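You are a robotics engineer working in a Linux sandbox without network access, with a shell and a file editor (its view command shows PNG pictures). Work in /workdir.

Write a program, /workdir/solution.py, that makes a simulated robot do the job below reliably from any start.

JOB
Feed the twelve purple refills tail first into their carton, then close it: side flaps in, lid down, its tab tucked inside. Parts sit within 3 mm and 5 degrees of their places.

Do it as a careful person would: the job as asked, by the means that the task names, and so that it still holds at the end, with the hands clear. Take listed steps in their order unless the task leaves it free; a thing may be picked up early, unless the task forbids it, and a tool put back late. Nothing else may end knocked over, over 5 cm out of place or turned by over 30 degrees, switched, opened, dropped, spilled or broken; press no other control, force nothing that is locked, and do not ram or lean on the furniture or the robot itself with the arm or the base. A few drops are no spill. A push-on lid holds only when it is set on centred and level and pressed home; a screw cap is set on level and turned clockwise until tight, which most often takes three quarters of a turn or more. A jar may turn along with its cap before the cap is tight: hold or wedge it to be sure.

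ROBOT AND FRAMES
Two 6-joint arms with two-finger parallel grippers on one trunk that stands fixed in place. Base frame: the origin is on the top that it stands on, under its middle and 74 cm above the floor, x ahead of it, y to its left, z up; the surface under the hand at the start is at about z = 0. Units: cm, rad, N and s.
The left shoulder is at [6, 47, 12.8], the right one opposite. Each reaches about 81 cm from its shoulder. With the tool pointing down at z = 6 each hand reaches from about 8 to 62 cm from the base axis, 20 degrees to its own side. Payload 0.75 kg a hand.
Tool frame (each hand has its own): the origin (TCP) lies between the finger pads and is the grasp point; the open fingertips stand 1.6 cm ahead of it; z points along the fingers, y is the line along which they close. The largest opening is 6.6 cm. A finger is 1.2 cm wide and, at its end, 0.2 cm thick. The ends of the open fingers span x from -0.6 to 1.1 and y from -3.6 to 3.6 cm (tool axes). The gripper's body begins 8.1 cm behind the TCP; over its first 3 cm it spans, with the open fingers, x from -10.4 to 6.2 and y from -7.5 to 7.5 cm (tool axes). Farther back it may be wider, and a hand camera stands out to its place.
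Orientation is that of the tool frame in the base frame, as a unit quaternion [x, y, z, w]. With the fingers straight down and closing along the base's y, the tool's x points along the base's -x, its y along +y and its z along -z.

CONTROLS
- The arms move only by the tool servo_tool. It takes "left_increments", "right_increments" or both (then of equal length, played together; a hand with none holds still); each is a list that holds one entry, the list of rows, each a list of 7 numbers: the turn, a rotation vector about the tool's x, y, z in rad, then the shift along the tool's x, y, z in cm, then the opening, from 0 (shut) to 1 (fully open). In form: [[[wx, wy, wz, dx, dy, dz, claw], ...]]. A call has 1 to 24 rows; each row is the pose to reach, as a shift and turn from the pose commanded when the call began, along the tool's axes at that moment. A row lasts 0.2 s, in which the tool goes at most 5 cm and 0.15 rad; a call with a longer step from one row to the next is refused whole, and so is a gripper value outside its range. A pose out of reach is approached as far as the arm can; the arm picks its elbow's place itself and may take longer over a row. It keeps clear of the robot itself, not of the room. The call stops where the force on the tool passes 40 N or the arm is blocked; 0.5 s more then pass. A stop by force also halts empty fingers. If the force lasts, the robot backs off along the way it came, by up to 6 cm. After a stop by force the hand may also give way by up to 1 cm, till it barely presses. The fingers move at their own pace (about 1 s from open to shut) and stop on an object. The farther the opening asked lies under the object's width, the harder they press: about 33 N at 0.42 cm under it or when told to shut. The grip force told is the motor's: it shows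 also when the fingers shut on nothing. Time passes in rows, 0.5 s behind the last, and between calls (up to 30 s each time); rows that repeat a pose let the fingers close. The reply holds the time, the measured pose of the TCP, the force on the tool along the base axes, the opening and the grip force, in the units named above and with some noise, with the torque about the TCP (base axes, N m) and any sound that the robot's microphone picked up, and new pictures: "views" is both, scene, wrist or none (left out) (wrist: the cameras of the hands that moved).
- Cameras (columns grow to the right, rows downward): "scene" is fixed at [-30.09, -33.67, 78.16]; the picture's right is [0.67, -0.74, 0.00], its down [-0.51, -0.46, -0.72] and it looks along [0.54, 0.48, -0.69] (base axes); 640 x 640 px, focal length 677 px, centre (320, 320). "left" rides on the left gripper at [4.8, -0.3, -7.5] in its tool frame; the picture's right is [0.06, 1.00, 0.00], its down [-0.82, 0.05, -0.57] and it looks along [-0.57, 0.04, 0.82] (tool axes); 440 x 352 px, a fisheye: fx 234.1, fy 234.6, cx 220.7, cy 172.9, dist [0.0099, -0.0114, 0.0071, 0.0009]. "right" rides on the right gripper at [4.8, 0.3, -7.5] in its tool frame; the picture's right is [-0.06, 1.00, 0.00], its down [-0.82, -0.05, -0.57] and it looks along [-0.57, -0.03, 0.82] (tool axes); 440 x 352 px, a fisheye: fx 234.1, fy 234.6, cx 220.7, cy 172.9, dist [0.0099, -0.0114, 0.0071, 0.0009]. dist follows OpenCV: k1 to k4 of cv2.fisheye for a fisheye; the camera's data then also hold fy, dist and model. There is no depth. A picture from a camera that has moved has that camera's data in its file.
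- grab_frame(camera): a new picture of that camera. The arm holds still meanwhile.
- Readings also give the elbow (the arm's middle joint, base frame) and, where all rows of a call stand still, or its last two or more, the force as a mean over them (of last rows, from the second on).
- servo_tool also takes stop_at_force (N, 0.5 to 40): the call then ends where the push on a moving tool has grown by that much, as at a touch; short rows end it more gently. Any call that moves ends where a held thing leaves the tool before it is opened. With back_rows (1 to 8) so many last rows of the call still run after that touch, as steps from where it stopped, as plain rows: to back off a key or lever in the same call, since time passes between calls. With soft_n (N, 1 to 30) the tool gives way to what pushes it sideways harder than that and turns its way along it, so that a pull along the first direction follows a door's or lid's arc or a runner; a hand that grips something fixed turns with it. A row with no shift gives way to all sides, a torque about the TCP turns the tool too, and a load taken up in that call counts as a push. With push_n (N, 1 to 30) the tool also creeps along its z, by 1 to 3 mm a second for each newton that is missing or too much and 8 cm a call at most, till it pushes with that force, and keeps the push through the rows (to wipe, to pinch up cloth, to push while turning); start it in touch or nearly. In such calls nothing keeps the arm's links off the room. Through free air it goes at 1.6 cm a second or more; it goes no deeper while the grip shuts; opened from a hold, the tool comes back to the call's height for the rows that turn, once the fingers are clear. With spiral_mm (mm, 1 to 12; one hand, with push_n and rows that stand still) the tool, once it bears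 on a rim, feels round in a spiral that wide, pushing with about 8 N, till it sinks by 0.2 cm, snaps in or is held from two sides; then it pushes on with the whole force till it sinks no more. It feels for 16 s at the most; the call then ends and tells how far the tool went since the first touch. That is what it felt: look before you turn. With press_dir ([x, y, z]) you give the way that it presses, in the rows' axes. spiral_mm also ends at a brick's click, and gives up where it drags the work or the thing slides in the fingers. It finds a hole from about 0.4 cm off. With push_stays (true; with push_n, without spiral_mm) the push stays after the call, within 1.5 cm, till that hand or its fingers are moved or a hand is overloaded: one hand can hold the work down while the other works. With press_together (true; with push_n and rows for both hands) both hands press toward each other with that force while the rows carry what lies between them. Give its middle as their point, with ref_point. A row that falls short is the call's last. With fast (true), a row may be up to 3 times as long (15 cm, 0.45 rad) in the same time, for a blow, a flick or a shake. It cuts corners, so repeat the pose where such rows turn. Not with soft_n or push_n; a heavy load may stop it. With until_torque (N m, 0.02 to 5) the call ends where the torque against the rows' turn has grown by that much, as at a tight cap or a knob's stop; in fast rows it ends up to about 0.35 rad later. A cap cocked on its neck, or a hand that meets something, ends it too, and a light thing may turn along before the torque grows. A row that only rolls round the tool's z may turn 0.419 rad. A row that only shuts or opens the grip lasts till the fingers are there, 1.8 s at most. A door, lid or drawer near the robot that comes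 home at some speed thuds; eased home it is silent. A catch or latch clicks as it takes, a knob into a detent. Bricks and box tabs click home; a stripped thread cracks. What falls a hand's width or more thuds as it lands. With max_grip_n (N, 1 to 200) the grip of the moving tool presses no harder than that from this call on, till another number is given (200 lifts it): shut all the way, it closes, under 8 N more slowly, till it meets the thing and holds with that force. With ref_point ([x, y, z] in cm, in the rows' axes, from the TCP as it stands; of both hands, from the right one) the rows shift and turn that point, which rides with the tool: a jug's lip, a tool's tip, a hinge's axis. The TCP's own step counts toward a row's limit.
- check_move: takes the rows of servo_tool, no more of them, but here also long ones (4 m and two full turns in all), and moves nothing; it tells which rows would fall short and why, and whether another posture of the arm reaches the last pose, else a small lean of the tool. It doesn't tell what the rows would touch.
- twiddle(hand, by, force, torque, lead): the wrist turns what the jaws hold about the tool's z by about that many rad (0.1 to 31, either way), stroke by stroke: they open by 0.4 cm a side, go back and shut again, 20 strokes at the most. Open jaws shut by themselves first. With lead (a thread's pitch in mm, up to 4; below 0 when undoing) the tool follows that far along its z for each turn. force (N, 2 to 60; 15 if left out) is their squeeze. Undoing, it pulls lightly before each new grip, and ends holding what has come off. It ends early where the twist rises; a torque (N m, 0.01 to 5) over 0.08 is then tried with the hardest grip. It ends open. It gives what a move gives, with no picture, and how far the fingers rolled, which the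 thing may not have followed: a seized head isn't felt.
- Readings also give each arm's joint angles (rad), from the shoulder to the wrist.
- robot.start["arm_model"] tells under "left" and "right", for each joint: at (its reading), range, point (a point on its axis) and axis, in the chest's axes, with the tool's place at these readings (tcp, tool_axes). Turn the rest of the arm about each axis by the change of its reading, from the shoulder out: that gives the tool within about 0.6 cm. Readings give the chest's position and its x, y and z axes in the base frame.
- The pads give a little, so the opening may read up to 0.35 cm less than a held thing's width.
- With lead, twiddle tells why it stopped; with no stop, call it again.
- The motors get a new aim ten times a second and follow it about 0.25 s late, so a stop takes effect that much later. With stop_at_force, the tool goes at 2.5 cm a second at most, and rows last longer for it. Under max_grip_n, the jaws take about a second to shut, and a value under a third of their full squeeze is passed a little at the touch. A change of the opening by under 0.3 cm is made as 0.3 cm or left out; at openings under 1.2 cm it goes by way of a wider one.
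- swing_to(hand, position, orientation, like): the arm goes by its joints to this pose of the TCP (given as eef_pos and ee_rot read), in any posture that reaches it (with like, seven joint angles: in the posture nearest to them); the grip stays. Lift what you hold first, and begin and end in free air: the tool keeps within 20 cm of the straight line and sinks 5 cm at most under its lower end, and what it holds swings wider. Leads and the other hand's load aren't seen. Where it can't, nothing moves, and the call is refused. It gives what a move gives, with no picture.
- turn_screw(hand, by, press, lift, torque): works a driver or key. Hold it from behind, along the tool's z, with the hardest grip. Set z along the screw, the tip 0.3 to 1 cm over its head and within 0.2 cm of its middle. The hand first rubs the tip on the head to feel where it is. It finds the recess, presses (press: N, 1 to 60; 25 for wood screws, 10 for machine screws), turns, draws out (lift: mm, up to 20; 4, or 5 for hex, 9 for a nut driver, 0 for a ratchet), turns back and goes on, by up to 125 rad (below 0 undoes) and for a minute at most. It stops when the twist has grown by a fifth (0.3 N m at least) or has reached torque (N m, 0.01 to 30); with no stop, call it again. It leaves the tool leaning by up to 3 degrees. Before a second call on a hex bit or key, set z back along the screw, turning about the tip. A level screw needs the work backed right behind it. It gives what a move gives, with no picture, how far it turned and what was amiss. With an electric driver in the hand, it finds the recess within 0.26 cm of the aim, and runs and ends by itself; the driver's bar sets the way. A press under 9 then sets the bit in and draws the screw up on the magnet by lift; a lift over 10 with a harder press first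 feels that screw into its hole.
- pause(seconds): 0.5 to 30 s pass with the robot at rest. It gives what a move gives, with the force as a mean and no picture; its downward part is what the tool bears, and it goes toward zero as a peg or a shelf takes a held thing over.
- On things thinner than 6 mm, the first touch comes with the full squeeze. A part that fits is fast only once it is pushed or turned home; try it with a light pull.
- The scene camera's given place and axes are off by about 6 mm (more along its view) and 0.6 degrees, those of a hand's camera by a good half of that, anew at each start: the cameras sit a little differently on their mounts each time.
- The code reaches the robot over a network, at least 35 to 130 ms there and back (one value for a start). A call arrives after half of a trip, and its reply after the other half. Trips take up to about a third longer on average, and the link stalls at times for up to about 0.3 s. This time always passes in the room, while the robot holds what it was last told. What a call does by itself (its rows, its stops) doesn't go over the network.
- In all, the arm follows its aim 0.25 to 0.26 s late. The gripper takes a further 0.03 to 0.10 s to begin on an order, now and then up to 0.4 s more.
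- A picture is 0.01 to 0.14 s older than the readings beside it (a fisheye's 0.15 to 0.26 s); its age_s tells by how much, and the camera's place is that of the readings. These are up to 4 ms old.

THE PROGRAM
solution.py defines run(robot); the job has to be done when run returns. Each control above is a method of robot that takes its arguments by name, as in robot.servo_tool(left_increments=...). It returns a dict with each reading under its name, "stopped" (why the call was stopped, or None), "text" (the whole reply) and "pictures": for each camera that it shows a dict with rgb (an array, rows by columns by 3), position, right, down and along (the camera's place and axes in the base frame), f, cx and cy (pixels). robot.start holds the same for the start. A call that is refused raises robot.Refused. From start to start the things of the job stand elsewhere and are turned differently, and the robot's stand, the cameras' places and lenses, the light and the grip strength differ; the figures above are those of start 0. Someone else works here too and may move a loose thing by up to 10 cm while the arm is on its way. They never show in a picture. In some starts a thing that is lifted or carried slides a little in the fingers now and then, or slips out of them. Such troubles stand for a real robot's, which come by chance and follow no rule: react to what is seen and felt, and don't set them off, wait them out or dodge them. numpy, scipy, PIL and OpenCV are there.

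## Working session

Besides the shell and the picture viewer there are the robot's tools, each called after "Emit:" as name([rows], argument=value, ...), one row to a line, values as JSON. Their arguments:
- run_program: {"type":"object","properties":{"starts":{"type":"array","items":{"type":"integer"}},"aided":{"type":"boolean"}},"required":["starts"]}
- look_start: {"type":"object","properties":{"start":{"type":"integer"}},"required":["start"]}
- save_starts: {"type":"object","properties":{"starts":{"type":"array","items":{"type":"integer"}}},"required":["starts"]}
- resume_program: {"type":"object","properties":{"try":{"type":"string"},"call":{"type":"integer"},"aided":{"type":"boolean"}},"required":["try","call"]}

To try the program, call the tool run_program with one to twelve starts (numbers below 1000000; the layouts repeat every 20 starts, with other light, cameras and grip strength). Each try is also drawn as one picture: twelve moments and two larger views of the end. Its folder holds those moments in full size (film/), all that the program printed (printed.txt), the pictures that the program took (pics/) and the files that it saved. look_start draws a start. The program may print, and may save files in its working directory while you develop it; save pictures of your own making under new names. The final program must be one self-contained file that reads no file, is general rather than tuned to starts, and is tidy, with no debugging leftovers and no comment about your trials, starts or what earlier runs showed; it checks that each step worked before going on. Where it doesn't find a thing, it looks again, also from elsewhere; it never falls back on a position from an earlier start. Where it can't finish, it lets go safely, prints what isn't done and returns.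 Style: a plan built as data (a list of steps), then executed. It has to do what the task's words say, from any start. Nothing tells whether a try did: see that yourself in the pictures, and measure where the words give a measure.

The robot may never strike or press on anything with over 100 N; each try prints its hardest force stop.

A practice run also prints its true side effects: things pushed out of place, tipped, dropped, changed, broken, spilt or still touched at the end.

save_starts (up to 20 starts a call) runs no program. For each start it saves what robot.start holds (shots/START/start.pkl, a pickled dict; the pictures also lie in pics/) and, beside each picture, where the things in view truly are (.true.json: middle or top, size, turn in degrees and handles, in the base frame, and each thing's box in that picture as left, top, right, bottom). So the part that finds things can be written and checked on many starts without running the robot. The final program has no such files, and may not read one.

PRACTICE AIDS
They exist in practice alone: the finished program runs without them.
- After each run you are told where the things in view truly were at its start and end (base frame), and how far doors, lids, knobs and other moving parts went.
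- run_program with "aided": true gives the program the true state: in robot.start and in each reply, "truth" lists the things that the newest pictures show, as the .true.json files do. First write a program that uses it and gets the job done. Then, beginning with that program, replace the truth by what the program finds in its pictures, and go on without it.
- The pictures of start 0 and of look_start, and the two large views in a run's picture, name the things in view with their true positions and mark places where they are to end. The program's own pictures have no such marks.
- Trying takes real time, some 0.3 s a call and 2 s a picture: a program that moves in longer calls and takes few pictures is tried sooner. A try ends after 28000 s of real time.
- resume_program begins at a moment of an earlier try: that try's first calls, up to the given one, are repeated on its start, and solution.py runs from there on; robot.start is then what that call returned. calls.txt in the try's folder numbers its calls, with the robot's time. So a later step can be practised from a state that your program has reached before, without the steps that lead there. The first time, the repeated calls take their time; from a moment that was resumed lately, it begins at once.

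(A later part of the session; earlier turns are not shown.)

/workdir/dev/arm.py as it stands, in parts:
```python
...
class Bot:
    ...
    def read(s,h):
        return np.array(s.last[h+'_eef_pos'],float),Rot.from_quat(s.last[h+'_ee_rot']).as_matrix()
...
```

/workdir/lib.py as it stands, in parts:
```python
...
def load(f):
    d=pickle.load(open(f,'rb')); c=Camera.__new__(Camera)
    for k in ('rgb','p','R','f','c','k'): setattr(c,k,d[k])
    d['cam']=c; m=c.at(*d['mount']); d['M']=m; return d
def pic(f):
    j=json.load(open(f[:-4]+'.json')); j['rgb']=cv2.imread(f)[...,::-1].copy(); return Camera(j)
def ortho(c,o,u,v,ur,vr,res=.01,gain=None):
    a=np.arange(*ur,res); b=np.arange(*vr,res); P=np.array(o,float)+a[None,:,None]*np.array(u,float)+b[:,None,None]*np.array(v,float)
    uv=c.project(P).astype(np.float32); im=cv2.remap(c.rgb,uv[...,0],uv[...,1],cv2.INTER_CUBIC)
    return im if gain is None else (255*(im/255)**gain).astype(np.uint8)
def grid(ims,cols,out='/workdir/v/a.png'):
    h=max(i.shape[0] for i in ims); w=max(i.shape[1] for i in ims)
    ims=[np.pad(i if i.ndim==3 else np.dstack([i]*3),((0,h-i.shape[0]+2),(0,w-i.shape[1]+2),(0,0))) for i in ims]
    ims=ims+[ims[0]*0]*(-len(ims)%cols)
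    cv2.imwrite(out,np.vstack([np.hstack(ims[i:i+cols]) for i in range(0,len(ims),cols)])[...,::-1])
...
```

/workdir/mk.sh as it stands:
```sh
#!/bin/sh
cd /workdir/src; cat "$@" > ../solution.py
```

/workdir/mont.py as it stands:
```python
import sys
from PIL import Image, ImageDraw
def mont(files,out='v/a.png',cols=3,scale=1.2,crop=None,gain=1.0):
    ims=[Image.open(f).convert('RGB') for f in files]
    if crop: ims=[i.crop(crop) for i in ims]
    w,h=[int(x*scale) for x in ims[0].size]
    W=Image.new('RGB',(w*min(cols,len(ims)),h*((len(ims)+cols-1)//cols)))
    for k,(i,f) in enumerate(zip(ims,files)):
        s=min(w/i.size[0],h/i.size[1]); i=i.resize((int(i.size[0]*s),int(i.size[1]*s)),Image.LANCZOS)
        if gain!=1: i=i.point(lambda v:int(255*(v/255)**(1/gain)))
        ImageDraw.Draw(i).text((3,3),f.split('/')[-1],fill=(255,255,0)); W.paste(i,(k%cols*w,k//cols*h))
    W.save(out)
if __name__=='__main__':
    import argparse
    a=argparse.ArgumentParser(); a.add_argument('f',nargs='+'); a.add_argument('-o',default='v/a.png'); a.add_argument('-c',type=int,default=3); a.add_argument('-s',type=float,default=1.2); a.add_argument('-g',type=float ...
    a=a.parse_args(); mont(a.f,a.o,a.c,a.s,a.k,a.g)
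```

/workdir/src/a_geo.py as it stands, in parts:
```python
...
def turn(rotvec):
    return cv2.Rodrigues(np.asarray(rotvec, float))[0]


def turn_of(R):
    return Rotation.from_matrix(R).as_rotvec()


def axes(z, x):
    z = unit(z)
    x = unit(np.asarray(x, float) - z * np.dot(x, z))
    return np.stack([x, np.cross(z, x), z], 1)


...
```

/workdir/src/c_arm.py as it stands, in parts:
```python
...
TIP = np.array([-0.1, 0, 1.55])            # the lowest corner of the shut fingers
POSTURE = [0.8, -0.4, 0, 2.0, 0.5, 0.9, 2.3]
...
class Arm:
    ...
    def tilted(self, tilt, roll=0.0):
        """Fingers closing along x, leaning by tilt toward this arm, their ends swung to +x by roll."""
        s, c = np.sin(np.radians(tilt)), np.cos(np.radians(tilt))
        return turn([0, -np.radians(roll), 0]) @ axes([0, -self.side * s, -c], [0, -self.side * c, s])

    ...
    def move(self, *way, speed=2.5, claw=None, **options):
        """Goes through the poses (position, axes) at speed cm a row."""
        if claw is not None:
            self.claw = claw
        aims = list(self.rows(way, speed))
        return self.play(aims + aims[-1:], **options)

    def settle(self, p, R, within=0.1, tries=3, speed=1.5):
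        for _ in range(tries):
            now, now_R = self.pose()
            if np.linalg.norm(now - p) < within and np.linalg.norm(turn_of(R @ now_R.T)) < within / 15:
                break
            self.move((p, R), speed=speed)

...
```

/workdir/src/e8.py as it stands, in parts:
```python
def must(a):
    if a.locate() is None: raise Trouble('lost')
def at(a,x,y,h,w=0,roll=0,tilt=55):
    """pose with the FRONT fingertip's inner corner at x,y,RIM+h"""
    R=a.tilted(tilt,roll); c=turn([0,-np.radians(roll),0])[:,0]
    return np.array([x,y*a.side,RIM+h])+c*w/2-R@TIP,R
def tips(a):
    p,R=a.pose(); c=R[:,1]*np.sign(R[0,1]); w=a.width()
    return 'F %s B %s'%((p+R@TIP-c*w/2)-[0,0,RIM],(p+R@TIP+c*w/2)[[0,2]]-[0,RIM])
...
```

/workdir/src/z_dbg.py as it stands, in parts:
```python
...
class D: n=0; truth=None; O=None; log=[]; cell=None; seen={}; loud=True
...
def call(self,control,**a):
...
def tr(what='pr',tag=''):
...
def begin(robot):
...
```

Emit:
run_program(starts=[0], aided=true)

```text
start 0: the program ran to its end; ended at 97 s after 98 calls; force stops 0; side effects: none; picture: runs/012_start0/film.png
truly, at the start (base frame, cm): purple ink refill middle [14.8, 14.0, 10.3], turned 180.0 degrees; purple ink refill middle [22.8, 14.0, 10.3], turned 180.0 degrees; purple ink refill middle [14.8, 18.5, 10.3], turned 180.0 degrees; purple ink refill middle [22.8, 18.5, 10.3], turned 180.0 degrees; purple ink refill middle [14.8, 23.0, 10.3], turned 180.0 degrees; purple ink refill middle [22.8, 23.0, 10.3], turned 180.0 degrees; purple ink refill middle [14.8, -13.0, 10.3], turned 180.0 degrees; purple ink refill middle [22.8, -13.0, 10.3], turned 180.0 degrees; purple ink refill middle [14.8, -17.5, 10.3], turned 180.0 degrees; purple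 ink refill middle [22.8, -17.5, 10.3], turned 180.0 degrees; purple ink refill middle [14.8, -22.0, 10.3], turned 180.0 degrees; purple ink refill middle [22.8, -22.0, 10.3], turned 180.0 degrees; purple ink carton tuck tab middle [23.4, 0.5, 24.1], turned to 12.0 degrees (shut 100.0, open 0.0); purple ink carton lid middle [22.0, 0.5, 21.7], turned to 122.0 degrees (shut 0.0, open 150.0); purple ink carton right flap middle [19.0, -2.7, 21.0], turned to 118.0 degrees (shut 0.0, open 140.0); purple ink carton left flap middle [19.0, 3.6, 21.1], turned to 112.0 degrees (shut 0.0, open 140.0)
truly, at the end (base frame, cm): purple ink refill middle [15.0, 13.9, 10.3], turned 0.0 degrees; purple ink refill middle [23.0, 13.9, 10.3], turned 0.0 degrees; purple ink refill middle [15.0, 18.4, 10.3], turned 0.0 degrees; purple ink refill middle [23.0, 18.4, 10.3], turned 0.0 degrees; purple ink refill middle [14.9, 22.9, 10.3], turned 0.0 degrees; purple ink refill middle [23.0, 22.9, 10.3], turned 0.0 degrees; purple ink refill middle [15.0, -13.0, 10.3], turned -1.0 degrees; purple ink refill middle [23.0, -13.1, 10.3], turned -1.0 degrees; purple ink refill middle [15.0, -17.6, 10.3], turned -1.0 degrees; purple ink refill middle [23.0, -17.6, 10.3], turned -1.0 degrees; purple ink refill middle [15.0, -22.1, 10.3], turned -1.0 degrees; purple ink refill middle [23.0, -22.1, 10.3], turned -1.0 degrees; purple ink carton tuck tab middle [17.1, 0.4, 22.8], turned to 19.9 degrees (shut 100.0, open 0.0); purple ink carton lid middle [19.6, 0.4, 21.4], turned to 34.1 degrees (shut 0.0, open 150.0); purple ink carton left flap middle [19.2, 2.1, 20.3], turned to 7.9 degrees (shut 0.0, open 140.0); purple ink carton right flap middle [19.2, -2.5, 21.1], turned to 106.9 degrees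 (shut 0.0, open 140.0)
truly, parts that move: purple ink carton tuck tab turns from 100 (shut) to 0 (open) degrees: 12 at the start, 0 to 21 on the way, 19.9 at the end; purple ink carton lid turns from 0 (shut) to 150 (open) degrees: 122 at the start, 0 to 122 on the way, 34.1 at the end; purple ink carton right flap turns from 0 (shut) to 140 (open) degrees: 118 at the start, 103 to 118 on the way, 106.9 at the end; purple ink carton left flap turns from 0 (shut) to 140 (open) degrees: 112 at the start, -0 to 112 on the way, 7.9 at the end
20.2], 'left flap': 5.4, 'lid': 69.3, 'right flap': 103.5, 'tuck tab': 12.5} 
[45]   (-1, 1.35, 0.2, 2.2, 22, 55) F [-0.93  1.2   0.2 ] B [1.   0.98] {'hinge': [1.8, 0.1, 20.2], 'left flap': -0.0, 'lid': 36.9, 'right flap': 103.6, 'tuck tab': 12.5} 
[48]   R out F [-0.94  1.21  0.17] B [0.98 0.95] {'hinge': [1.9, 0.1, 20.2], 'left flap': -0.0, 'lid': 35.9, 'right flap': 103.7, 'tuck tab': 12.4} 
[50]   obs F [-0.96  1.21  0.17] B [0.97 0.96] {'hinge': [1.8, 0.1, 20.2], 'left flap': -0.0, 'lid': 35.8, 'right flap': 103.8, 'tuck tab': 12.2} 
[54]   (-2.8, 1.2, 0.7, 4) F [-2.98  1.15  0.82] B [1.09 1.18] {'hinge': [1.7, 0.0, 20.2], 'left flap': 16.9, 'lid': 55.5, 'right flap': 103.9, 'tuck tab': 0.0} 
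[58]   (-4.3, 0.5, 0.9, 4) F [-4.44  0.49  0.93] B [-0.35  0.93] {'hinge': [2.1, 0.0, 20.1], 'left flap': 3.6, 'lid': 14.1, 'right flap': 106.8, 'tuck tab': 0.0} 
[62]   (-3.4, 0, 0.8, 2.8) F [-3.44 -0.18  0.87] B [-0.73  0.87] {'hinge': [2.0, 0.0, 20.1], 'left flap': 3.0, 'lid': 10.4, 'right flap': 107.9, 'tuck tab': 0.0} 
[66]   (-3, 0, 0.8, 2.8) F [-2.9   0.05  0.64] B [-0.19  0.65] {'hinge': [2.6, 0.0, 20.1], 'left flap': 1.9, 'lid': 3.6, 'right flap': 111.9, 'tuck tab': 0.0} 
[70]   (-2.6, 0, 0.8, 2.8) F [-2.6  -0.14  1.06] B [0.11 1.07] {'hinge': [2.7, 0.0, 20.1], 'left flap': 3.4, 'lid': 13.0, 'right flap': 107.0, 'tuck tab': 18.5} 
[74]   (-2.2, 0, 0.75, 2.8) F [-2.34 -0.15  0.65] B [0.43 0.66] {'hinge': [3.1, -0.2, 20.1], 'left flap': 2.1, 'lid': 5.0, 'right flap': 111.2, 'tuck tab': 9.3} 
[78]   (-1.85, 0, 0.7, 2.8) F [-1.82 -0.02  0.4 ] B [0.89 0.39] {'hinge': [2.0, -0.2, 20.2], 'left flap': 1.4, 'lid': 0.0, 'right flap': 115.1, 'tuck tab': 20.7} 
[82]   (-1.85, 0, 0.45, 2.8) F [-1.87  0.21  0.32] B [0.84 0.33] {'hinge': [2.3, -0.1, 20.1], 'left flap': 1.7, 'lid': 2.0, 'right flap': 113.1, 'tuck tab': 20.5} 
[86]   (-1.85, 0, 0.2, 2.8) F [-1.88  0.24  0.  ] B [0.83 0.02] {'hinge': [2.3, 0.1, 20.1], 'left flap': 1.4, 'lid': -0.0, 'right flap': 115.2, 'tuck tab': 20.3} 
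[90]   (-1.85, 0, 0, 2.8) F [-1.81 -0.03 -0.01] B [ 0.9  -0.02] {'hinge': [2.2, 0.1, 20.2], 'left flap': 1.4, 'lid': -0.0, 'right flap': 115.2, 'tuck tab': 20.1} 
[94]   (-1.85, 0, -0.2, 2.8) F [-1.83 -0.   -0.17] B [ 0.88 -0.17] {'hinge': [2.3, -0.4, 20.2], 'left flap': 1.4, 'lid': -0.0, 'right flap': 115.2, 'tuck tab': 20.0} 
[98]   (-1.85, 0, 4, 2.8) F [-1.78 -0.09  4.32] B [0.93 4.32] {'hinge': [2.3, -0.1, 20.1], 'left flap': 7.9, 'lid': 34.1, 'right flap': 106.9, 'tuck tab': 19.9}
```

```bash
cd /workdir; head -12 runs/012_start0/printed.txt | cut -c1-220
```

```text
[23] STOPPED stopped in row 2 (right hand): the arm was blocked; the commanded pose is now the measured one
[23]   flap down F [-0.86 -4.31  0.8 ] B [-0.86  0.8 ] {'hinge': [2.1, 0.0, 20.1], 'left flap': 112.0, 'lid': 122.0, 'right flap': 118.0, 'tuck tab': 12.0} 
[34]   flap down F [-0.61  1.3   0.27] B [5.78 1.93] {'hinge': [2.0, 0.1, 20.1], 'left flap': 0.9, 'lid': 121.9, 'right flap': 103.0, 'tuck tab': 12.0} 
[36]   (-0.4, 1.35, 0.2, 4, 18, 55) F [-0.32  1.55  0.12] B [3.47 1.37] {'hinge': [2.0, 0.1, 20.1], 'left flap': -0.0, 'lid': 96.5, 'right flap': 103.3, 'tuck tab': 12.5} 
[39]   (-0.4, 1.35, 0.2, 3, 22, 55) F [-0.43  1.27  0.21] B [2.33 1.32] {'hinge': [2.0, 0.1, 20.1], 'left flap': -0.0, 'lid': 78.0, 'right flap': 103.4, 'tuck tab': 12.5} 
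[42]   (-0.5, 1.35, 0.2, 2.2, 22, 55) F [-0.45  1.37  0.42] B [1.47 1.21] {'hinge': [1.6, 0.1, 20.2], 'left flap': 5.4, 'lid': 69.3, 'right flap': 103.5, 'tuck tab': 12.5} 
[45]   (-1, 1.35, 0.2, 2.2, 22, 55) F [-0.93  1.2   0.2 ] B [1.   0.98] {'hinge': [1.8, 0.1, 20.2], 'left flap': -0.0, 'lid': 36.9, 'right flap': 103.6, 'tuck tab': 12.5} 
[48]   R out F [-0.94  1.21  0.17] B [0.98 0.95] {'hinge': [1.9, 0.1, 20.2], 'left flap': -0.0, 'lid': 35.9, 'right flap': 103.7, 'tuck tab': 12.4} 
[50]   obs F [-0.96  1.21  0.17] B [0.97 0.96] {'hinge': [1.8, 0.1, 20.2], 'left flap': -0.0, 'lid': 35.8, 'right flap': 103.8, 'tuck tab': 12.2} 
[54]   (-2.8, 1.2, 0.7, 4) F [-2.98  1.15  0.82] B [1.09 1.18] {'hinge': [1.7, 0.0, 20.2], 'left flap': 16.9, 'lid': 55.5, 'right flap': 103.9, 'tuck tab': 0.0} 
[58]   (-4.3, 0.5, 0.9, 4) F [-4.44  0.49  0.93] B [-0.35  0.93] {'hinge': [2.1, 0.0, 20.1], 'left flap': 3.6, 'lid': 14.1, 'right flap': 106.8, 'tuck tab': 0.0} 
[62]   (-3.4, 0, 0.8, 2.8) F [-3.44 -0.18  0.87] B [-0.73  0.87] {'hinge': [2.0, 0.0, 20.1], 'left flap': 3.0, 'lid': 10.4, 'right flap': 107.9, 'tuck tab': 0.0} 
```

```bash
cd /workdir; sed -n 12,26p runs/012_start0/calls.txt | cut -c1-260; python - <<'E'
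exec(open('lib.py').read())
S=pickle.load(open('shots/0/start.pkl','rb'))
for h in ('left','right'):
    m=S['arm_model'][h]; print(h,np.array(m['range']).tolist())
for f in sorted(glob.glob('runs/012_start0/*.pkl'))[:12]:
    d=load(f); print(f[-22:],d['pose'][0],np.array(d['state'][d['arm']+'_joint angles']),d['state'][d['arm']+'_wrist_force'])
E
```

```text
12 13.8 s servo_tool
13 16.4 s servo_tool
14 16.5 s grab_frame
15 17.3 s servo_tool
16 18.2 s servo_tool
17 19.2 s servo_tool
18 19.3 s grab_frame
19 20.3 s servo_tool
20 20.4 s grab_frame
21 21.3 s servo_tool
22 22.1 s servo_tool
23 23.3 s servo_tool
24 25.9 s servo_tool
25 26.0 s grab_frame
26 27.5 s servo_tool
left [[-3.05433, 3.05433], [-1.81514, 1.22173], [0.0, 0.0], [0.03491, 3.10669], [-3.05433, 3.05433], [-1.8326, 2.19911], [-3.05433, 3.05433]]
right [[-3.05433, 3.05433], [-1.81514, 1.22173], [0.0, 0.0], [0.03491, 3.10669], [-3.05433, 3.05433], [-1.8326, 2.19911], [-3.05433, 3.05433]]
tart0/0004_l_begin.pkl [ 1.14 19.54 28.66] [ 0.81 -0.52  0.    1.99  0.5   1.2   2.3 ] [2.2, -4.7, 3.3]
tart0/0006_l_begin.pkl [-0.15 20.06 29.96] [ 0.78 -0.58  0.    2.01  0.58  1.21  2.35] [2.9, -4.9, 3.8]
tart0/0008_r_begin.pkl [  0.61 -20.14  29.54] [ 0.83 -0.53  0.    1.99  0.48  1.19  2.33] [3.5, 3.6, 4.8]
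tart0/0010_r_begin.pkl [ -0.05 -20.04  29.67] [ 0.82 -0.53  0.    1.99  0.52  1.21  2.32] [-0.4, 1.4, -2.0]
start0/0014_r_must.pkl [-2.7  -7.08 23.91] [ 1.33 -0.33  0.    2.25 -0.48  0.2   2.96] [1.8, -6.3, -0.4]
start0/0018_r_must.pkl [-1.96 -6.6  22.71] [ 1.31 -0.29  0.    2.25 -0.52  0.17  2.95] [9.8, -3.7, 9.4]
start0/0020_r_must.pkl [-1.64 -6.59 22.31] [ 1.31 -0.28  0.    2.25 -0.5   0.17  2.94] [9.6, -5.4, 7.9]
start0/0025_l_must.pkl [ 1.51  5.83 23.41] [ 1.09 -0.27  0.    2.12  0.77  0.41  2.01] [-3.0, 6.4, -0.6]
start0/0029_l_must.pkl [ 2.47  6.38 22.47] [ 1.06 -0.26  0.    2.15  0.83  0.39  1.96] [2.2, -5.3, 1.1]
start0/0031_l_must.pkl [ 2.65  2.52 22.22] [ 1.11 -0.14  0.    2.05  0.79  0.34  2.01] [-2.3, 5.9, -1.7]
_start0/0036_l_see.pkl [ 1.28  2.76 21.76] [ 1.17 -0.16  0.    2.09  0.64  0.27  2.13] [2.4, -6.2, 1.7]
_start0/0039_l_see.pkl [ 0.59  2.48 21.76] [ 1.23 -0.17  0.    2.1   0.35  0.22  2.4 ] [2.5, -7.3, 0.5]
```

View /workdir/runs/012_start0/film.png

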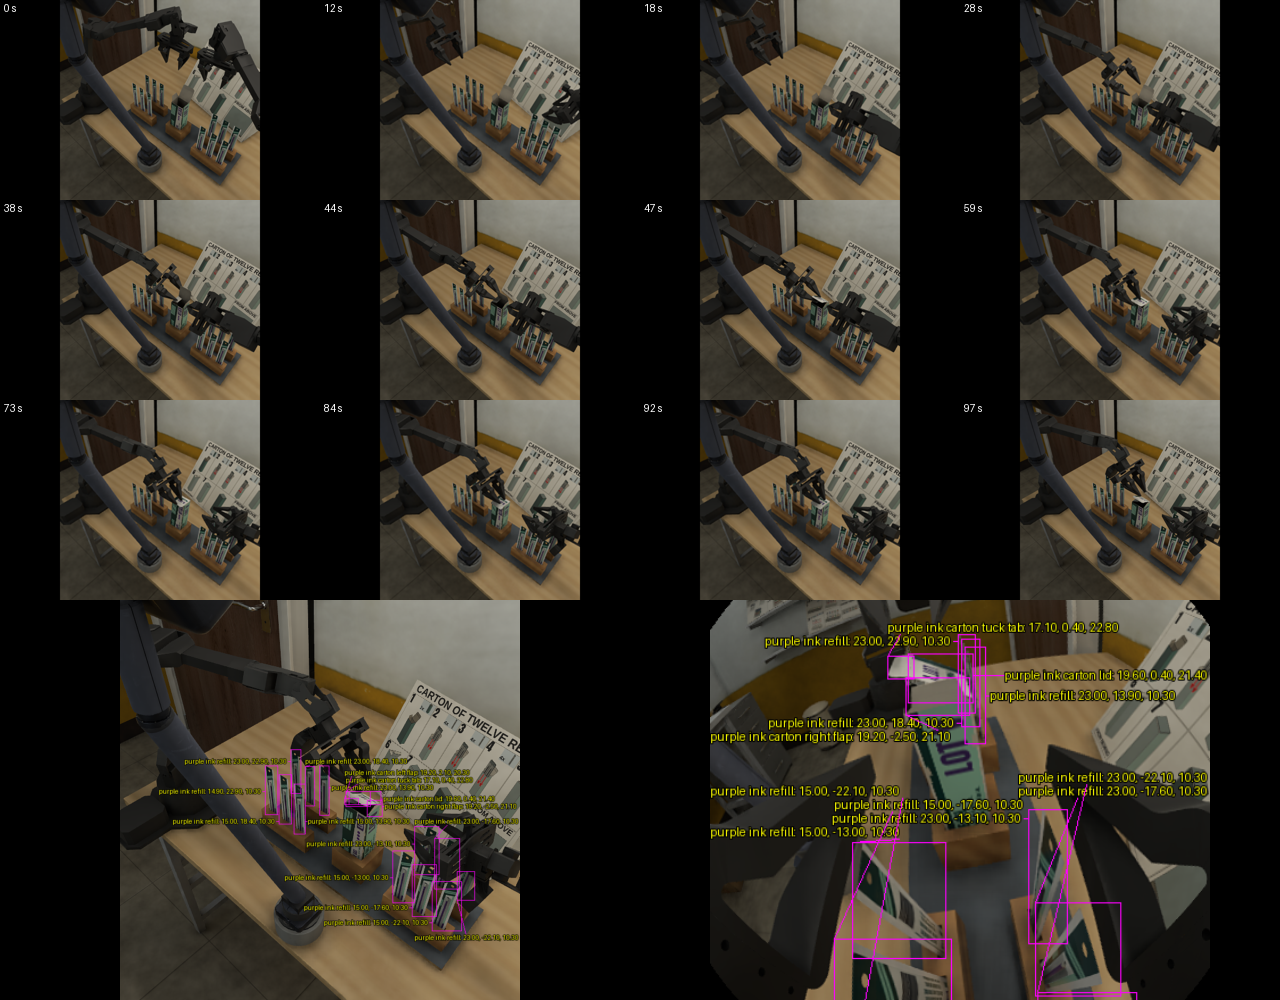

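```bash
cd /workdir; sed -n '1,/^def flap/p' src/e8.py | head -n -1 > src/y_close.py; cat > src/e9.py <<'E'
def run(robot):
    D.loud=False
    cell=begin(robot); L,Rr=cell.arms.values()
    for a in (L,Rr): a.move(([0,25*a.side,29],a.tilted(40)))
    a=L
    P=lambda y,h: at(a,.2,y,h,0,0,40)
    a.move(P(7,5),P(5.2,3),claw=0); must(a); a.settle(*P(5.2,2.4))
    a.move(P(5,.7),P(1.7,.7),P(1.3,0),speed=.5); must(a); tr('p','down '+tips(a))
    def up(tag):
        a.move(P(1.9,2.5),speed=1); must(a); tr('p',tag)
    up('first')
    cell.call('pause',seconds=30); must(a); tr('p','30 s later')
    for i in range(4):
        a.move(P(2,.8),P(1.4,-.1),speed=.7); up('repeat')
    for i in range(2):
        a.move(P(2,.8),P(1.4,-.1),speed=.7); cell.call('pause',seconds=30); up('held 30')
    a.move(P(2,.8),P(1.4,-.1),P(1.4,-1.2),speed=.7); must(a); tr('p','hard '+tips(a)+str(cell.state['left_wrist_force'])); up('hard')
    a.move(P(2.3,.8),P(2.45,-.1),P(2.45,-1.5),speed=.7); must(a); tr('p','hard crease '+tips(a)+str(cell.state['left_wrist_force'])); up('hard')
    cell.call('pause',seconds=30); must(a); tr('p','30 s later')
E
./mk.sh a_geo.py b_board.py c_arm.py z_dbg.py y_close.py e9.py
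```

```text
(no output)
```

Emit:
run_program(starts=[0], aided=true)

```text
start 0: the program crashed; ended at 140 s after 47 calls; force stops 0; side effects: none; picture: runs/013_start0/film.png
truly, at the start (base frame, cm): purple ink refill middle [14.8, 14.0, 10.3], turned 180.0 degrees; purple ink refill middle [22.8, 14.0, 10.3], turned 180.0 degrees; purple ink refill middle [14.8, 18.5, 10.3], turned 180.0 degrees; purple ink refill middle [22.8, 18.5, 10.3], turned 180.0 degrees; purple ink refill middle [14.8, 23.0, 10.3], turned 180.0 degrees; purple ink refill middle [22.8, 23.0, 10.3], turned 180.0 degrees; purple ink refill middle [14.8, -13.0, 10.3], turned 180.0 degrees; purple ink refill middle [22.8, -13.0, 10.3], turned 180.0 degrees; purple ink refill middle [14.8, -17.5, 10.3], turned 180.0 degrees; purple ink refill middle [22.8, -17.5, 10.3], turned 180.0 degrees; purple ink refill middle [14.8, -22.0, 10.3], turned 180.0 degrees; purple ink refill middle [22.8, -22.0, 10.3], turned 180.0 degrees; purple ink carton tuck tab middle [23.4, 0.5, 24.1], turned to 12.0 degrees (shut 100.0, open 0.0); purple ink carton lid middle [22.0, 0.5, 21.7], turned to 122.0 degrees (shut 0.0, open 150.0); purple ink carton right flap middle [19.0, -2.7, 21.0], turned to 118.0 degrees (shut 0.0, open 140.0); purple ink carton left flap middle [19.0, 3.6, 21.1], turned to 112.0 degrees (shut 0.0, open 140.0)
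truly, at the end (base frame, cm): purple ink refill middle [14.8, 14.0, 10.3], turned 180.0 degrees; purple ink refill middle [22.8, 14.0, 10.3], turned 180.0 degrees; purple ink refill middle [14.8, 18.5, 10.3], turned 180.0 degrees; purple ink refill middle [22.8, 18.5, 10.3], turned 180.0 degrees; purple ink refill middle [14.8, 23.0, 10.3], turned 180.0 degrees; purple ink refill middle [22.8, 23.0, 10.3], turned 180.0 degrees; purple ink refill middle [14.8, -13.0, 10.3], turned 180.0 degrees; purple ink refill middle [22.8, -13.0, 10.3], turned 180.0 degrees; purple ink refill middle [14.8, -17.5, 10.3], turned 180.0 degrees; purple ink refill middle [22.8, -17.5, 10.3], turned 180.0 degrees; purple ink refill middle [14.8, -22.0, 10.3], turned 180.0 degrees; purple ink refill middle [22.8, -22.0, 10.3], turned 180.0 degrees; purple ink carton left flap middle [18.9, 2.3, 20.8], turned to 35.8 degrees (shut 0.0, open 140.0); purple ink carton lid middle [21.9, 0.5, 21.7], turned to 119.7 degrees (shut 0.0, open 150.0); purple ink carton tuck tab middle [23.2, 0.5, 24.2], turned to 12.0 degrees (shut 100.0, open 0.0); purple ink carton right flap middle [18.9, -2.7, 21.0], turned to 118.1 degrees (shut 0.0, open 140.0)
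truly, parts that move: purple ink carton tuck tab turns from 100 (shut) to 0 (open) degrees: 12 at the start, 12 to 12 on the way, 12 at the end; purple ink carton lid turns from 0 (shut) to 150 (open) degrees: 122 at the start, 119.7 to 122 on the way, 119.7 at the end; purple ink carton right flap turns from 0 (shut) to 140 (open) degrees: 118 at the start, 118 to 118.1 on the way, 118.1 at the end; purple ink carton left flap turns from 0 (shut) to 140 (open) degrees: 112 at the start, -0 to 112 on the way, 35.8 at the end
[19]   down F [-0.11  1.2   0.26] B [-0.11  0.26] {'hinge': [2.0, -0.6, 20.2], 'left flap': -0.0, 'lid': 121.9, 'right flap': 118.0, 'tuck tab': 12.0} 
[21]   first {'hinge': [2.0, 0.1, 20.1], 'left flap': 42.6, 'lid': 121.9, 'right flap': 118.0, 'tuck tab': 12.0} 
[23]   30 s later {'hinge': [2.0, 0.1, 20.1], 'left flap': 42.6, 'lid': 121.9, 'right flap': 118.0, 'tuck tab': 12.0} 
[26]   repeat {'hinge': [2.1, 0.0, 20.1], 'left flap': 40.3, 'lid': 121.8, 'right flap': 118.0, 'tuck tab': 12.0} 
[29]   repeat {'hinge': [2.0, 0.0, 20.1], 'left flap': 39.1, 'lid': 121.8, 'right flap': 118.0, 'tuck tab': 12.0} 
[32]   repeat {'hinge': [2.0, 0.0, 20.1], 'left flap': 38.3, 'lid': 121.7, 'right flap': 118.0, 'tuck tab': 12.0} 
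[35]   repeat {'hinge': [2.0, 0.0, 20.1], 'left flap': 38.2, 'lid': 121.7, 'right flap': 118.0, 'tuck tab': 12.0} 
[39]   held 30 {'hinge': [2.0, -0.1, 20.1], 'left flap': 35.8, 'lid': 120.7, 'right flap': 118.0, 'tuck tab': 12.0} 
[43]   held 30 {'hinge': [2.0, -0.1, 20.1], 'left flap': 35.8, 'lid': 119.8, 'right flap': 118.1, 'tuck tab': 12.0} 
[45]   hard F [0.21 1.1  0.43] B [0.21 0.43][0.3, -0.2, 11.6] {'hinge': [2.0, -0.4, 20.1], 'left flap': -0.0, 'lid': 119.7, 'right flap': 118.1, 'tuck tab': 12.0} 
[47] l must LOST [ 0.08  3.14 22.4 ] jump [0. 0. 0.] [ 0. -0. -0.] m 0.9
Traceback (most recent call last):
  File "solution.py", line 542, in run
    a.move(P(2,.8),P(1.4,-.1),P(1.4,-1.2),speed=.7); must(a); tr('p','hard '+tips(a)+str(cell.state['left_wrist_force'])); up('hard')
                                                                                                                           ~~^^^^^^^^
  File "solution.py", line 535, in up
    a.move(P(1.9,2.5),speed=1); must(a); tr('p',tag)
                                ~~~~^^^
  File "solution.py", line 511, in must
    if a.locate() is None: raise Trouble('lost')
                           ^^^^^^^^^^^^^^^^^^^^^
<run_path>.Trouble: lost
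```

```bash
cd /workdir; ls runs/013_start0/pics | grep png | tail -4; python mont.py $(ls runs/013_start0/pics/*left.png | tail -3) -c 3 -s 1.3 -g 1.3
```

```text
047_left.png
052_left.png
054_left.png
056_left.png
```

View /workdir/v/a.png

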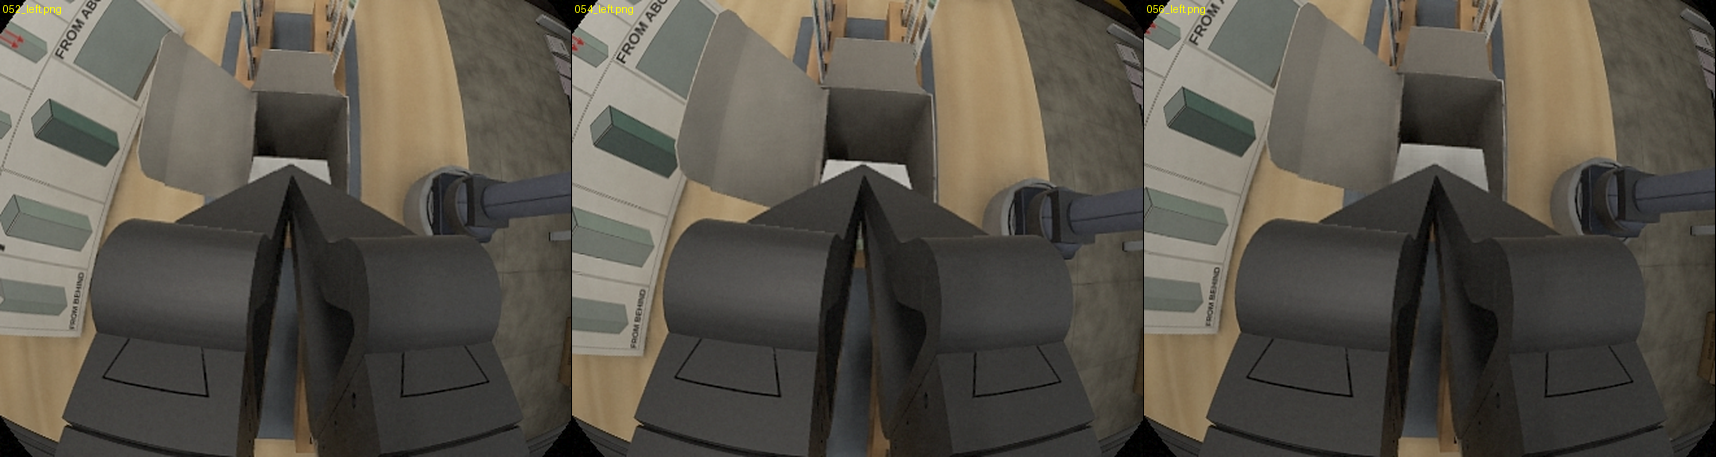

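```bash
cd /workdir; cat > ik.py <<'E'
exec(open('/workdir/lib.py').read())
S0=pickle.load(open('/workdir/shots/0/start.pkl','rb'))
MODEL={h:{k:np.array(v) for k,v in S0['arm_model'][h].items()} for h in('left','right')}
CH=np.array(S0['chest position']); O=np.array([18.8,.5,0])
def fk(h,q):
    m=MODEL[h]; R,t,lines=np.eye(3),np.zeros(3),[]
    for ax,pt,an in zip(m['axis'],m['point'],q-m['at']):
        lines.append((R@ax,R@pt+t)); s=turn(ax*an); t,R=t+R@(pt-s@pt),R@s
    tcp=R@m['tcp']+t; J=np.array([np.r_[np.cross(a,tcp-o),a] for a,o in lines]).T
    return tcp+CH-O,R@m['tool_axes'].T,J,[o+CH-O for a,o in lines]
def ik(h,p,R,q0):
    q=np.array(q0,float)
    for i in range(200):
        pp,RR,J,_=fk(h,q); e=np.r_[(p-pp)/30,turn_of(R@RR.T)]; J=J*np.r_[[1/30]*3,1,1,1][:,None]
        if np.linalg.norm(e)<1e-5: break
        d=J.T@np.linalg.solve(J@J.T+1e-4*np.eye(6),e); q+=d*min(1,.2/abs(d).max())
    return q,np.linalg.norm(e)
def tilted(side,tilt,roll=0,yaw=0):
    s,c=np.sin(np.radians(tilt)),np.cos(np.radians(tilt))
    return turn([0,0,np.radians(yaw)*side])@turn([0,-np.radians(roll),0])@axes([0,-side*s,-c],[0,-side*c,s])
if __name__=='__main__':
    q=np.array(S0['right_joint angles']); p,R,_,_=fk('right',q); print(p+O,S0['right_eef_pos'],Rotation.from_matrix(R).as_quat(),S0['right_ee_rot'])
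    for tilt,roll,yaw in [(40,0,0),(55,0,0),(72,0,0),(72,20,0),(72,35,0),(40,-20,0),(40,-40,0),(40,20,0),(40,40,0),(30,40,0),(30,60,0),(40,0,30),(40,0,60),(40,0,90),(55,0,90),(65,0,90),(65,0,70),(65,0,50),(90,0,70),(40,0,-30),(60,0,-30),(80,0,-30)]:
        R=tilted(-1,tilt,roll,yaw); p=np.array([0,-1,20.3])-R@TIP; q=np.array(POSTURE)
        for t in np.linspace(.1,1,10): q,e=ik('right',p,tilted(-1,40+(tilt-40)*t,roll*t,yaw*t),q)
        print(tilt,roll,yaw,q,round(e,4),'wrist',fk('right',q)[3][5],'z',R[:,2])
E
python ik.py
```

```text
[27.74 -7.92 29.71] [27.72, -7.92, 29.75] [-0.    1.   -0.01 -0.01] [-0.004, 1.0, -0.01, -0.005]
40 0 0 [ 1.2  -0.01  0.    1.78  0.36  0.74  2.58] 0.0 wrist [ -0.01 -14.77  36.84] z [ 0.    0.64 -0.77]
55 0 0 [ 1.16 -0.08  0.    2.01  0.88  0.45  2.07] 0.0 wrist [ -0.01 -18.58  32.72] z [ 0.    0.82 -0.57]
72 0 0 [ 1.12 -0.07  0.    2.21  2.01  0.48  0.93] 0.0 wrist [ -0.   -21.44  27.04] z [ 0.    0.95 -0.31]
72 20 0 [ 1.19 -0.09  0.    2.25  2.38  0.38  0.28] 0.0 wrist [ -2.3  -21.44  26.63] z [ 0.11  0.95 -0.29]
72 35 0 [ 1.24 -0.09  0.    2.28  2.76  0.39 -0.32] 0.0 wrist [ -3.86 -21.44  25.82] z [ 0.18  0.95 -0.25]
40 -20 0 [1.06 0.08 0.   1.71 0.73 0.96 2.45] 0.0 wrist [  5.65 -14.77  35.85] z [-0.26  0.64 -0.72]
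40 -40 0 [0.95 0.19 0.   1.66 1.   1.17 2.43] 0.0 wrist [ 10.63 -14.77  32.98] z [-0.49  0.64 -0.59]
40 20 0 [ 1.36 -0.05  0.    1.87 -0.22  0.58  2.94] 0.0 wrist [ -5.66 -14.77  35.84] z [ 0.26  0.64 -0.72]
40 40 0 [ 1.51 -0.05  0.    1.96 -0.94  0.59  3.45] 0.0 wrist [-10.64 -14.77  32.97] z [ 0.49  0.64 -0.59]
30 40 0 [ 1.55  0.03  0.    1.81 -0.83  0.84  3.35] 0.0 wrist [-12.01 -11.69  34.61] z [ 0.56  0.5  -0.66]
30 60 0 [ 1.67  0.09  0.    1.91 -1.31  0.97  3.65] 0.0 wrist [-16.18 -11.69  29.64] z [ 0.75  0.5  -0.43]
40 0 30 [ 1.4  -0.01  0.    1.78 -0.34  0.73  3.68] 0.0 wrist [ -6.89 -12.93  36.84] z [ 0.32  0.56 -0.77]
40 0 60 [ 1.55  0.14  0.    1.6  -0.67  1.1   4.38] 0.0 wrist [-11.93  -7.89  36.84] z [ 0.56  0.32 -0.77]
40 0 90 [ 1.59  0.38  0.    1.25 -0.7   1.54  4.76] 0.0 wrist [-13.77  -1.    36.84] z [ 0.64  0.   -0.77]
55 0 90 [ 1.67  0.4   0.    1.35 -0.95  1.55  4.92] 0.0 wrist [-17.58  -1.    32.72] z [ 0.82  0.   -0.57]
65 0 90 [ 1.71  0.44  0.    1.4  -1.11  1.58  5.02] 0.0 wrist [-19.47  -1.    29.47] z [ 0.91  0.   -0.42]
65 0 70 [ 1.71  0.22  0.    1.73 -1.22  1.23  4.99] 0.0 wrist [-18.3   -7.66  29.47] z [ 0.85  0.31 -0.42]
65 0 50 [ 1.63  0.04  0.    1.98 -1.37  0.84  4.94] 0.0 wrist [-14.92 -13.52  29.47] z [ 0.69  0.58 -0.42]
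90 0 70 [ 1.76  0.36  0.    1.87 -1.67  1.44  5.38] 0.0 wrist [-20.23  -8.36  20.39] z [ 0.94  0.34 -0.  ]
40 0 -30 [1.05 0.14 0.   1.59 0.67 1.11 1.89] 0.0 wrist [  6.88 -12.93  36.85] z [-0.32  0.56 -0.77]
60 0 -30 [0.94 0.12 0.   1.81 1.16 1.04 1.43] 0.0 wrist [  9.29 -17.11  31.14] z [-0.43  0.75 -0.5 ]
80 0 -30 [0.88 0.2  0.   1.97 1.62 1.18 0.99] 0.0 wrist [ 10.59 -19.35  24.13] z [-0.49  0.85 -0.17]
```

```bash
cd /workdir; cat > t14.py <<'E'
exec(open('lib.py').read())
from scipy.optimize import least_squares
fs=sorted(glob.glob('runs/010_start1/pics/*_right.png'))[1:]
def flat(f,res=.001):
    c=pic(f); c=c.at(np.zeros(3),np.eye(3))
    return ortho(c,[0,0,1],[-1,0,0],[0,-1,0],(-.35,.5),(-.35,1.2),res)
ims=[flat(f) for f in fs]
# register each to the panel-4 picture on the carton body and frame
ref=ims[4]; g=lambda i: cv2.GaussianBlur(cv2.cvtColor(i,cv2.COLOR_RGB2GRAY).astype(np.float32),(0,0),2)
cv2.imwrite('v/b.png',np.hstack([ims[i] for i in (2,4,7)])[...,::-1])
pickle.dump(ims,open('v/sheet.pkl','wb'))
E
python t14.py; python -c "
import cv2; i=cv2.imread('/workdir/v/b.png'); print(i.shape); cv2.imwrite('/workdir/v/b.png',cv2.resize(i,None,fx=.66,fy=.66,interpolation=cv2.INTER_AREA))"
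```

```text
(1550, 2550, 3)
```

View /workdir/v/b.png

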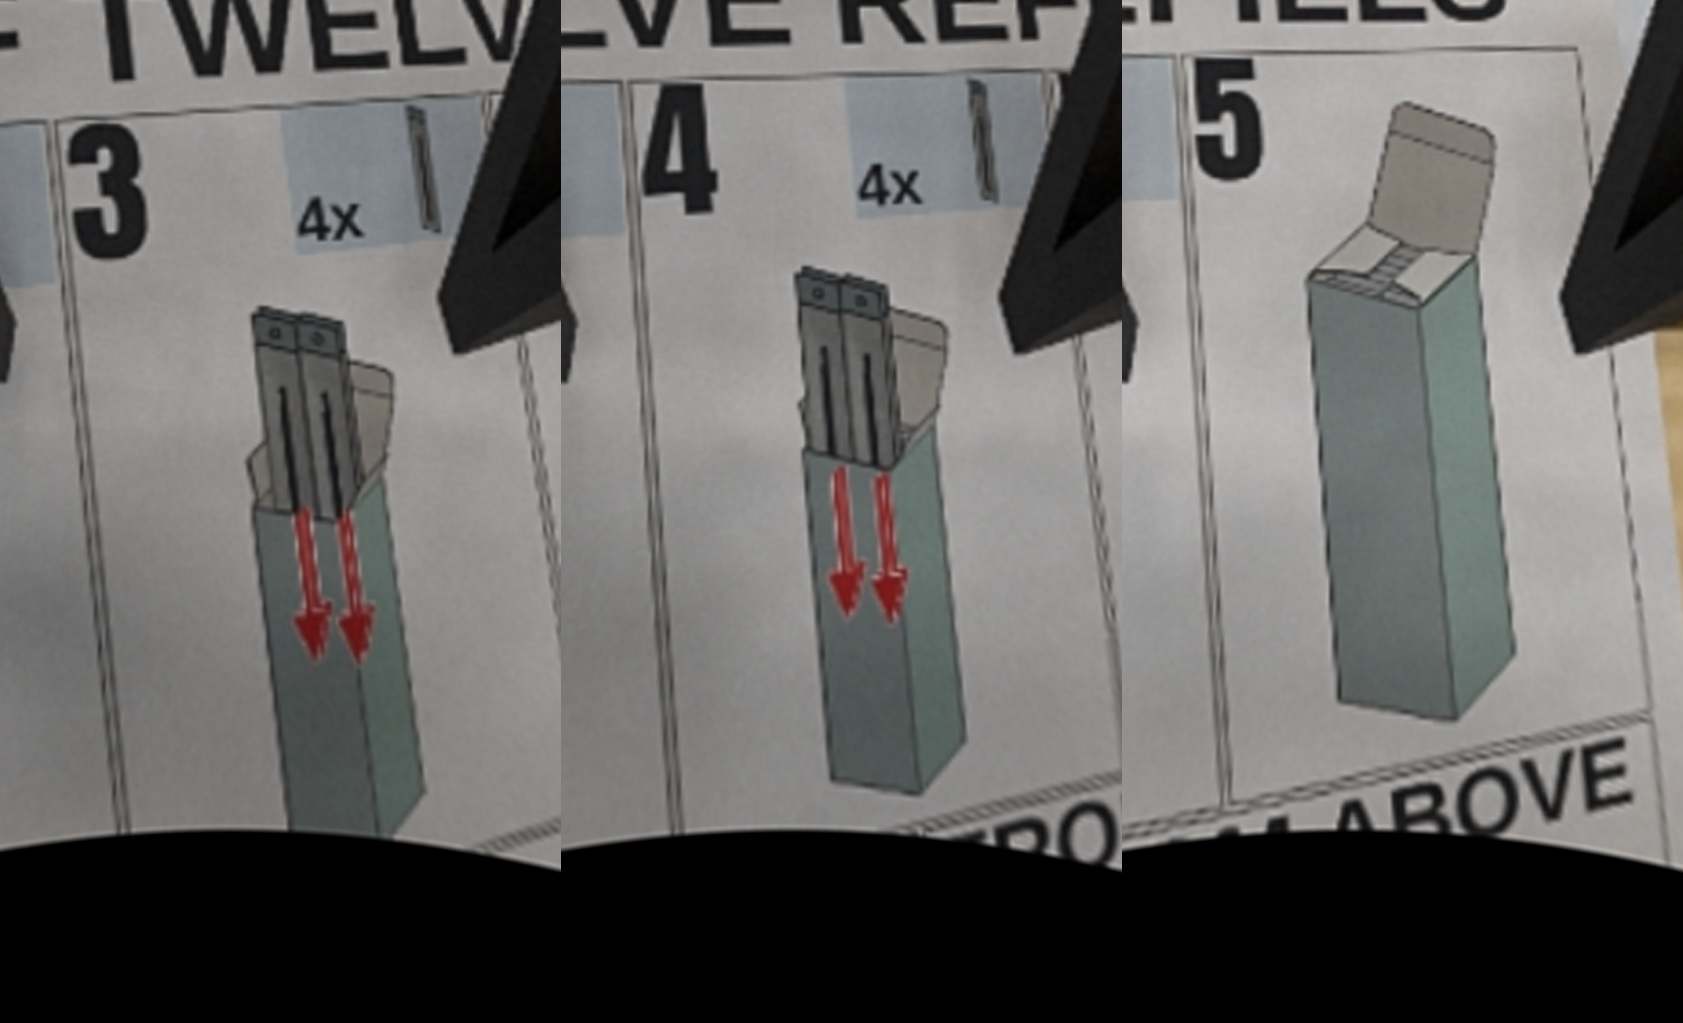

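```bash
cd /workdir; cat > t15.py <<'E'
exec(open('lib.py').read())
ims=pickle.load(open('v/sheet.pkl','rb'))
def dlt(P,uv):
    A=[]
    for X,(u,v) in zip(P,uv):
        X=np.r_[X,1]; A+=[np.r_[X,0*X,-u*X],np.r_[0*X,X,-v*X]]
    return np.linalg.svd(np.array(A))[2][-1].reshape(3,4)
def pr(M,P):
    q=np.concatenate([P,np.ones_like(P[...,:1])],-1)@M.T; return q[...,:2]/q[...,2:]
a,b=2.1,2.75
P=np.array([(-a,b,0),(-a,-b,0),(a,-b,0),(a,b,0),(-a,b,-18.7),(-a,-b,-18.7),(a,-b,-18.7)])
uv=(np.array([(1309,277),(1421,308),(1476,254),(1370,225),(1339,698),(1456,721),(1516,654)])-[1122,0])/.66
M=dlt(P,uv/500); M[:2]*=500; print(pr(M,P)-uv)
xs=np.arange(3,-3,-.008); ys=np.arange(3.4,-3.4,-.008)
out=[]
for z in (0,-.6):
    G=np.stack(np.broadcast_arrays(xs[:,None],ys[None,:],z),-1); q=pr(M,G).astype(np.float32)
    im=cv2.remap(ims[7],q[...,0],q[...,1],cv2.INTER_CUBIC); im=np.clip((im.astype(float)-40)*2.2,0,255).astype(np.uint8)
    for x in np.arange(-2.5,2.6,.5):
        r=int((3-x)/.008); cv2.line(im,(0,r),(25,r),(255,255,0),1); cv2.putText(im,'%g'%x,(28,r+4),0,.45,(255,255,0),1)
    out.append(im)
grid(out,2)
E
python t15.py
```

```text
[[ 0.65  0.83]
 [-1.16 -0.93]
 [ 0.95  0.89]
 [-0.44 -0.78]
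 [-0.21 -0.03]
 [ 0.77  0.16]
 [-0.55 -0.13]]
```

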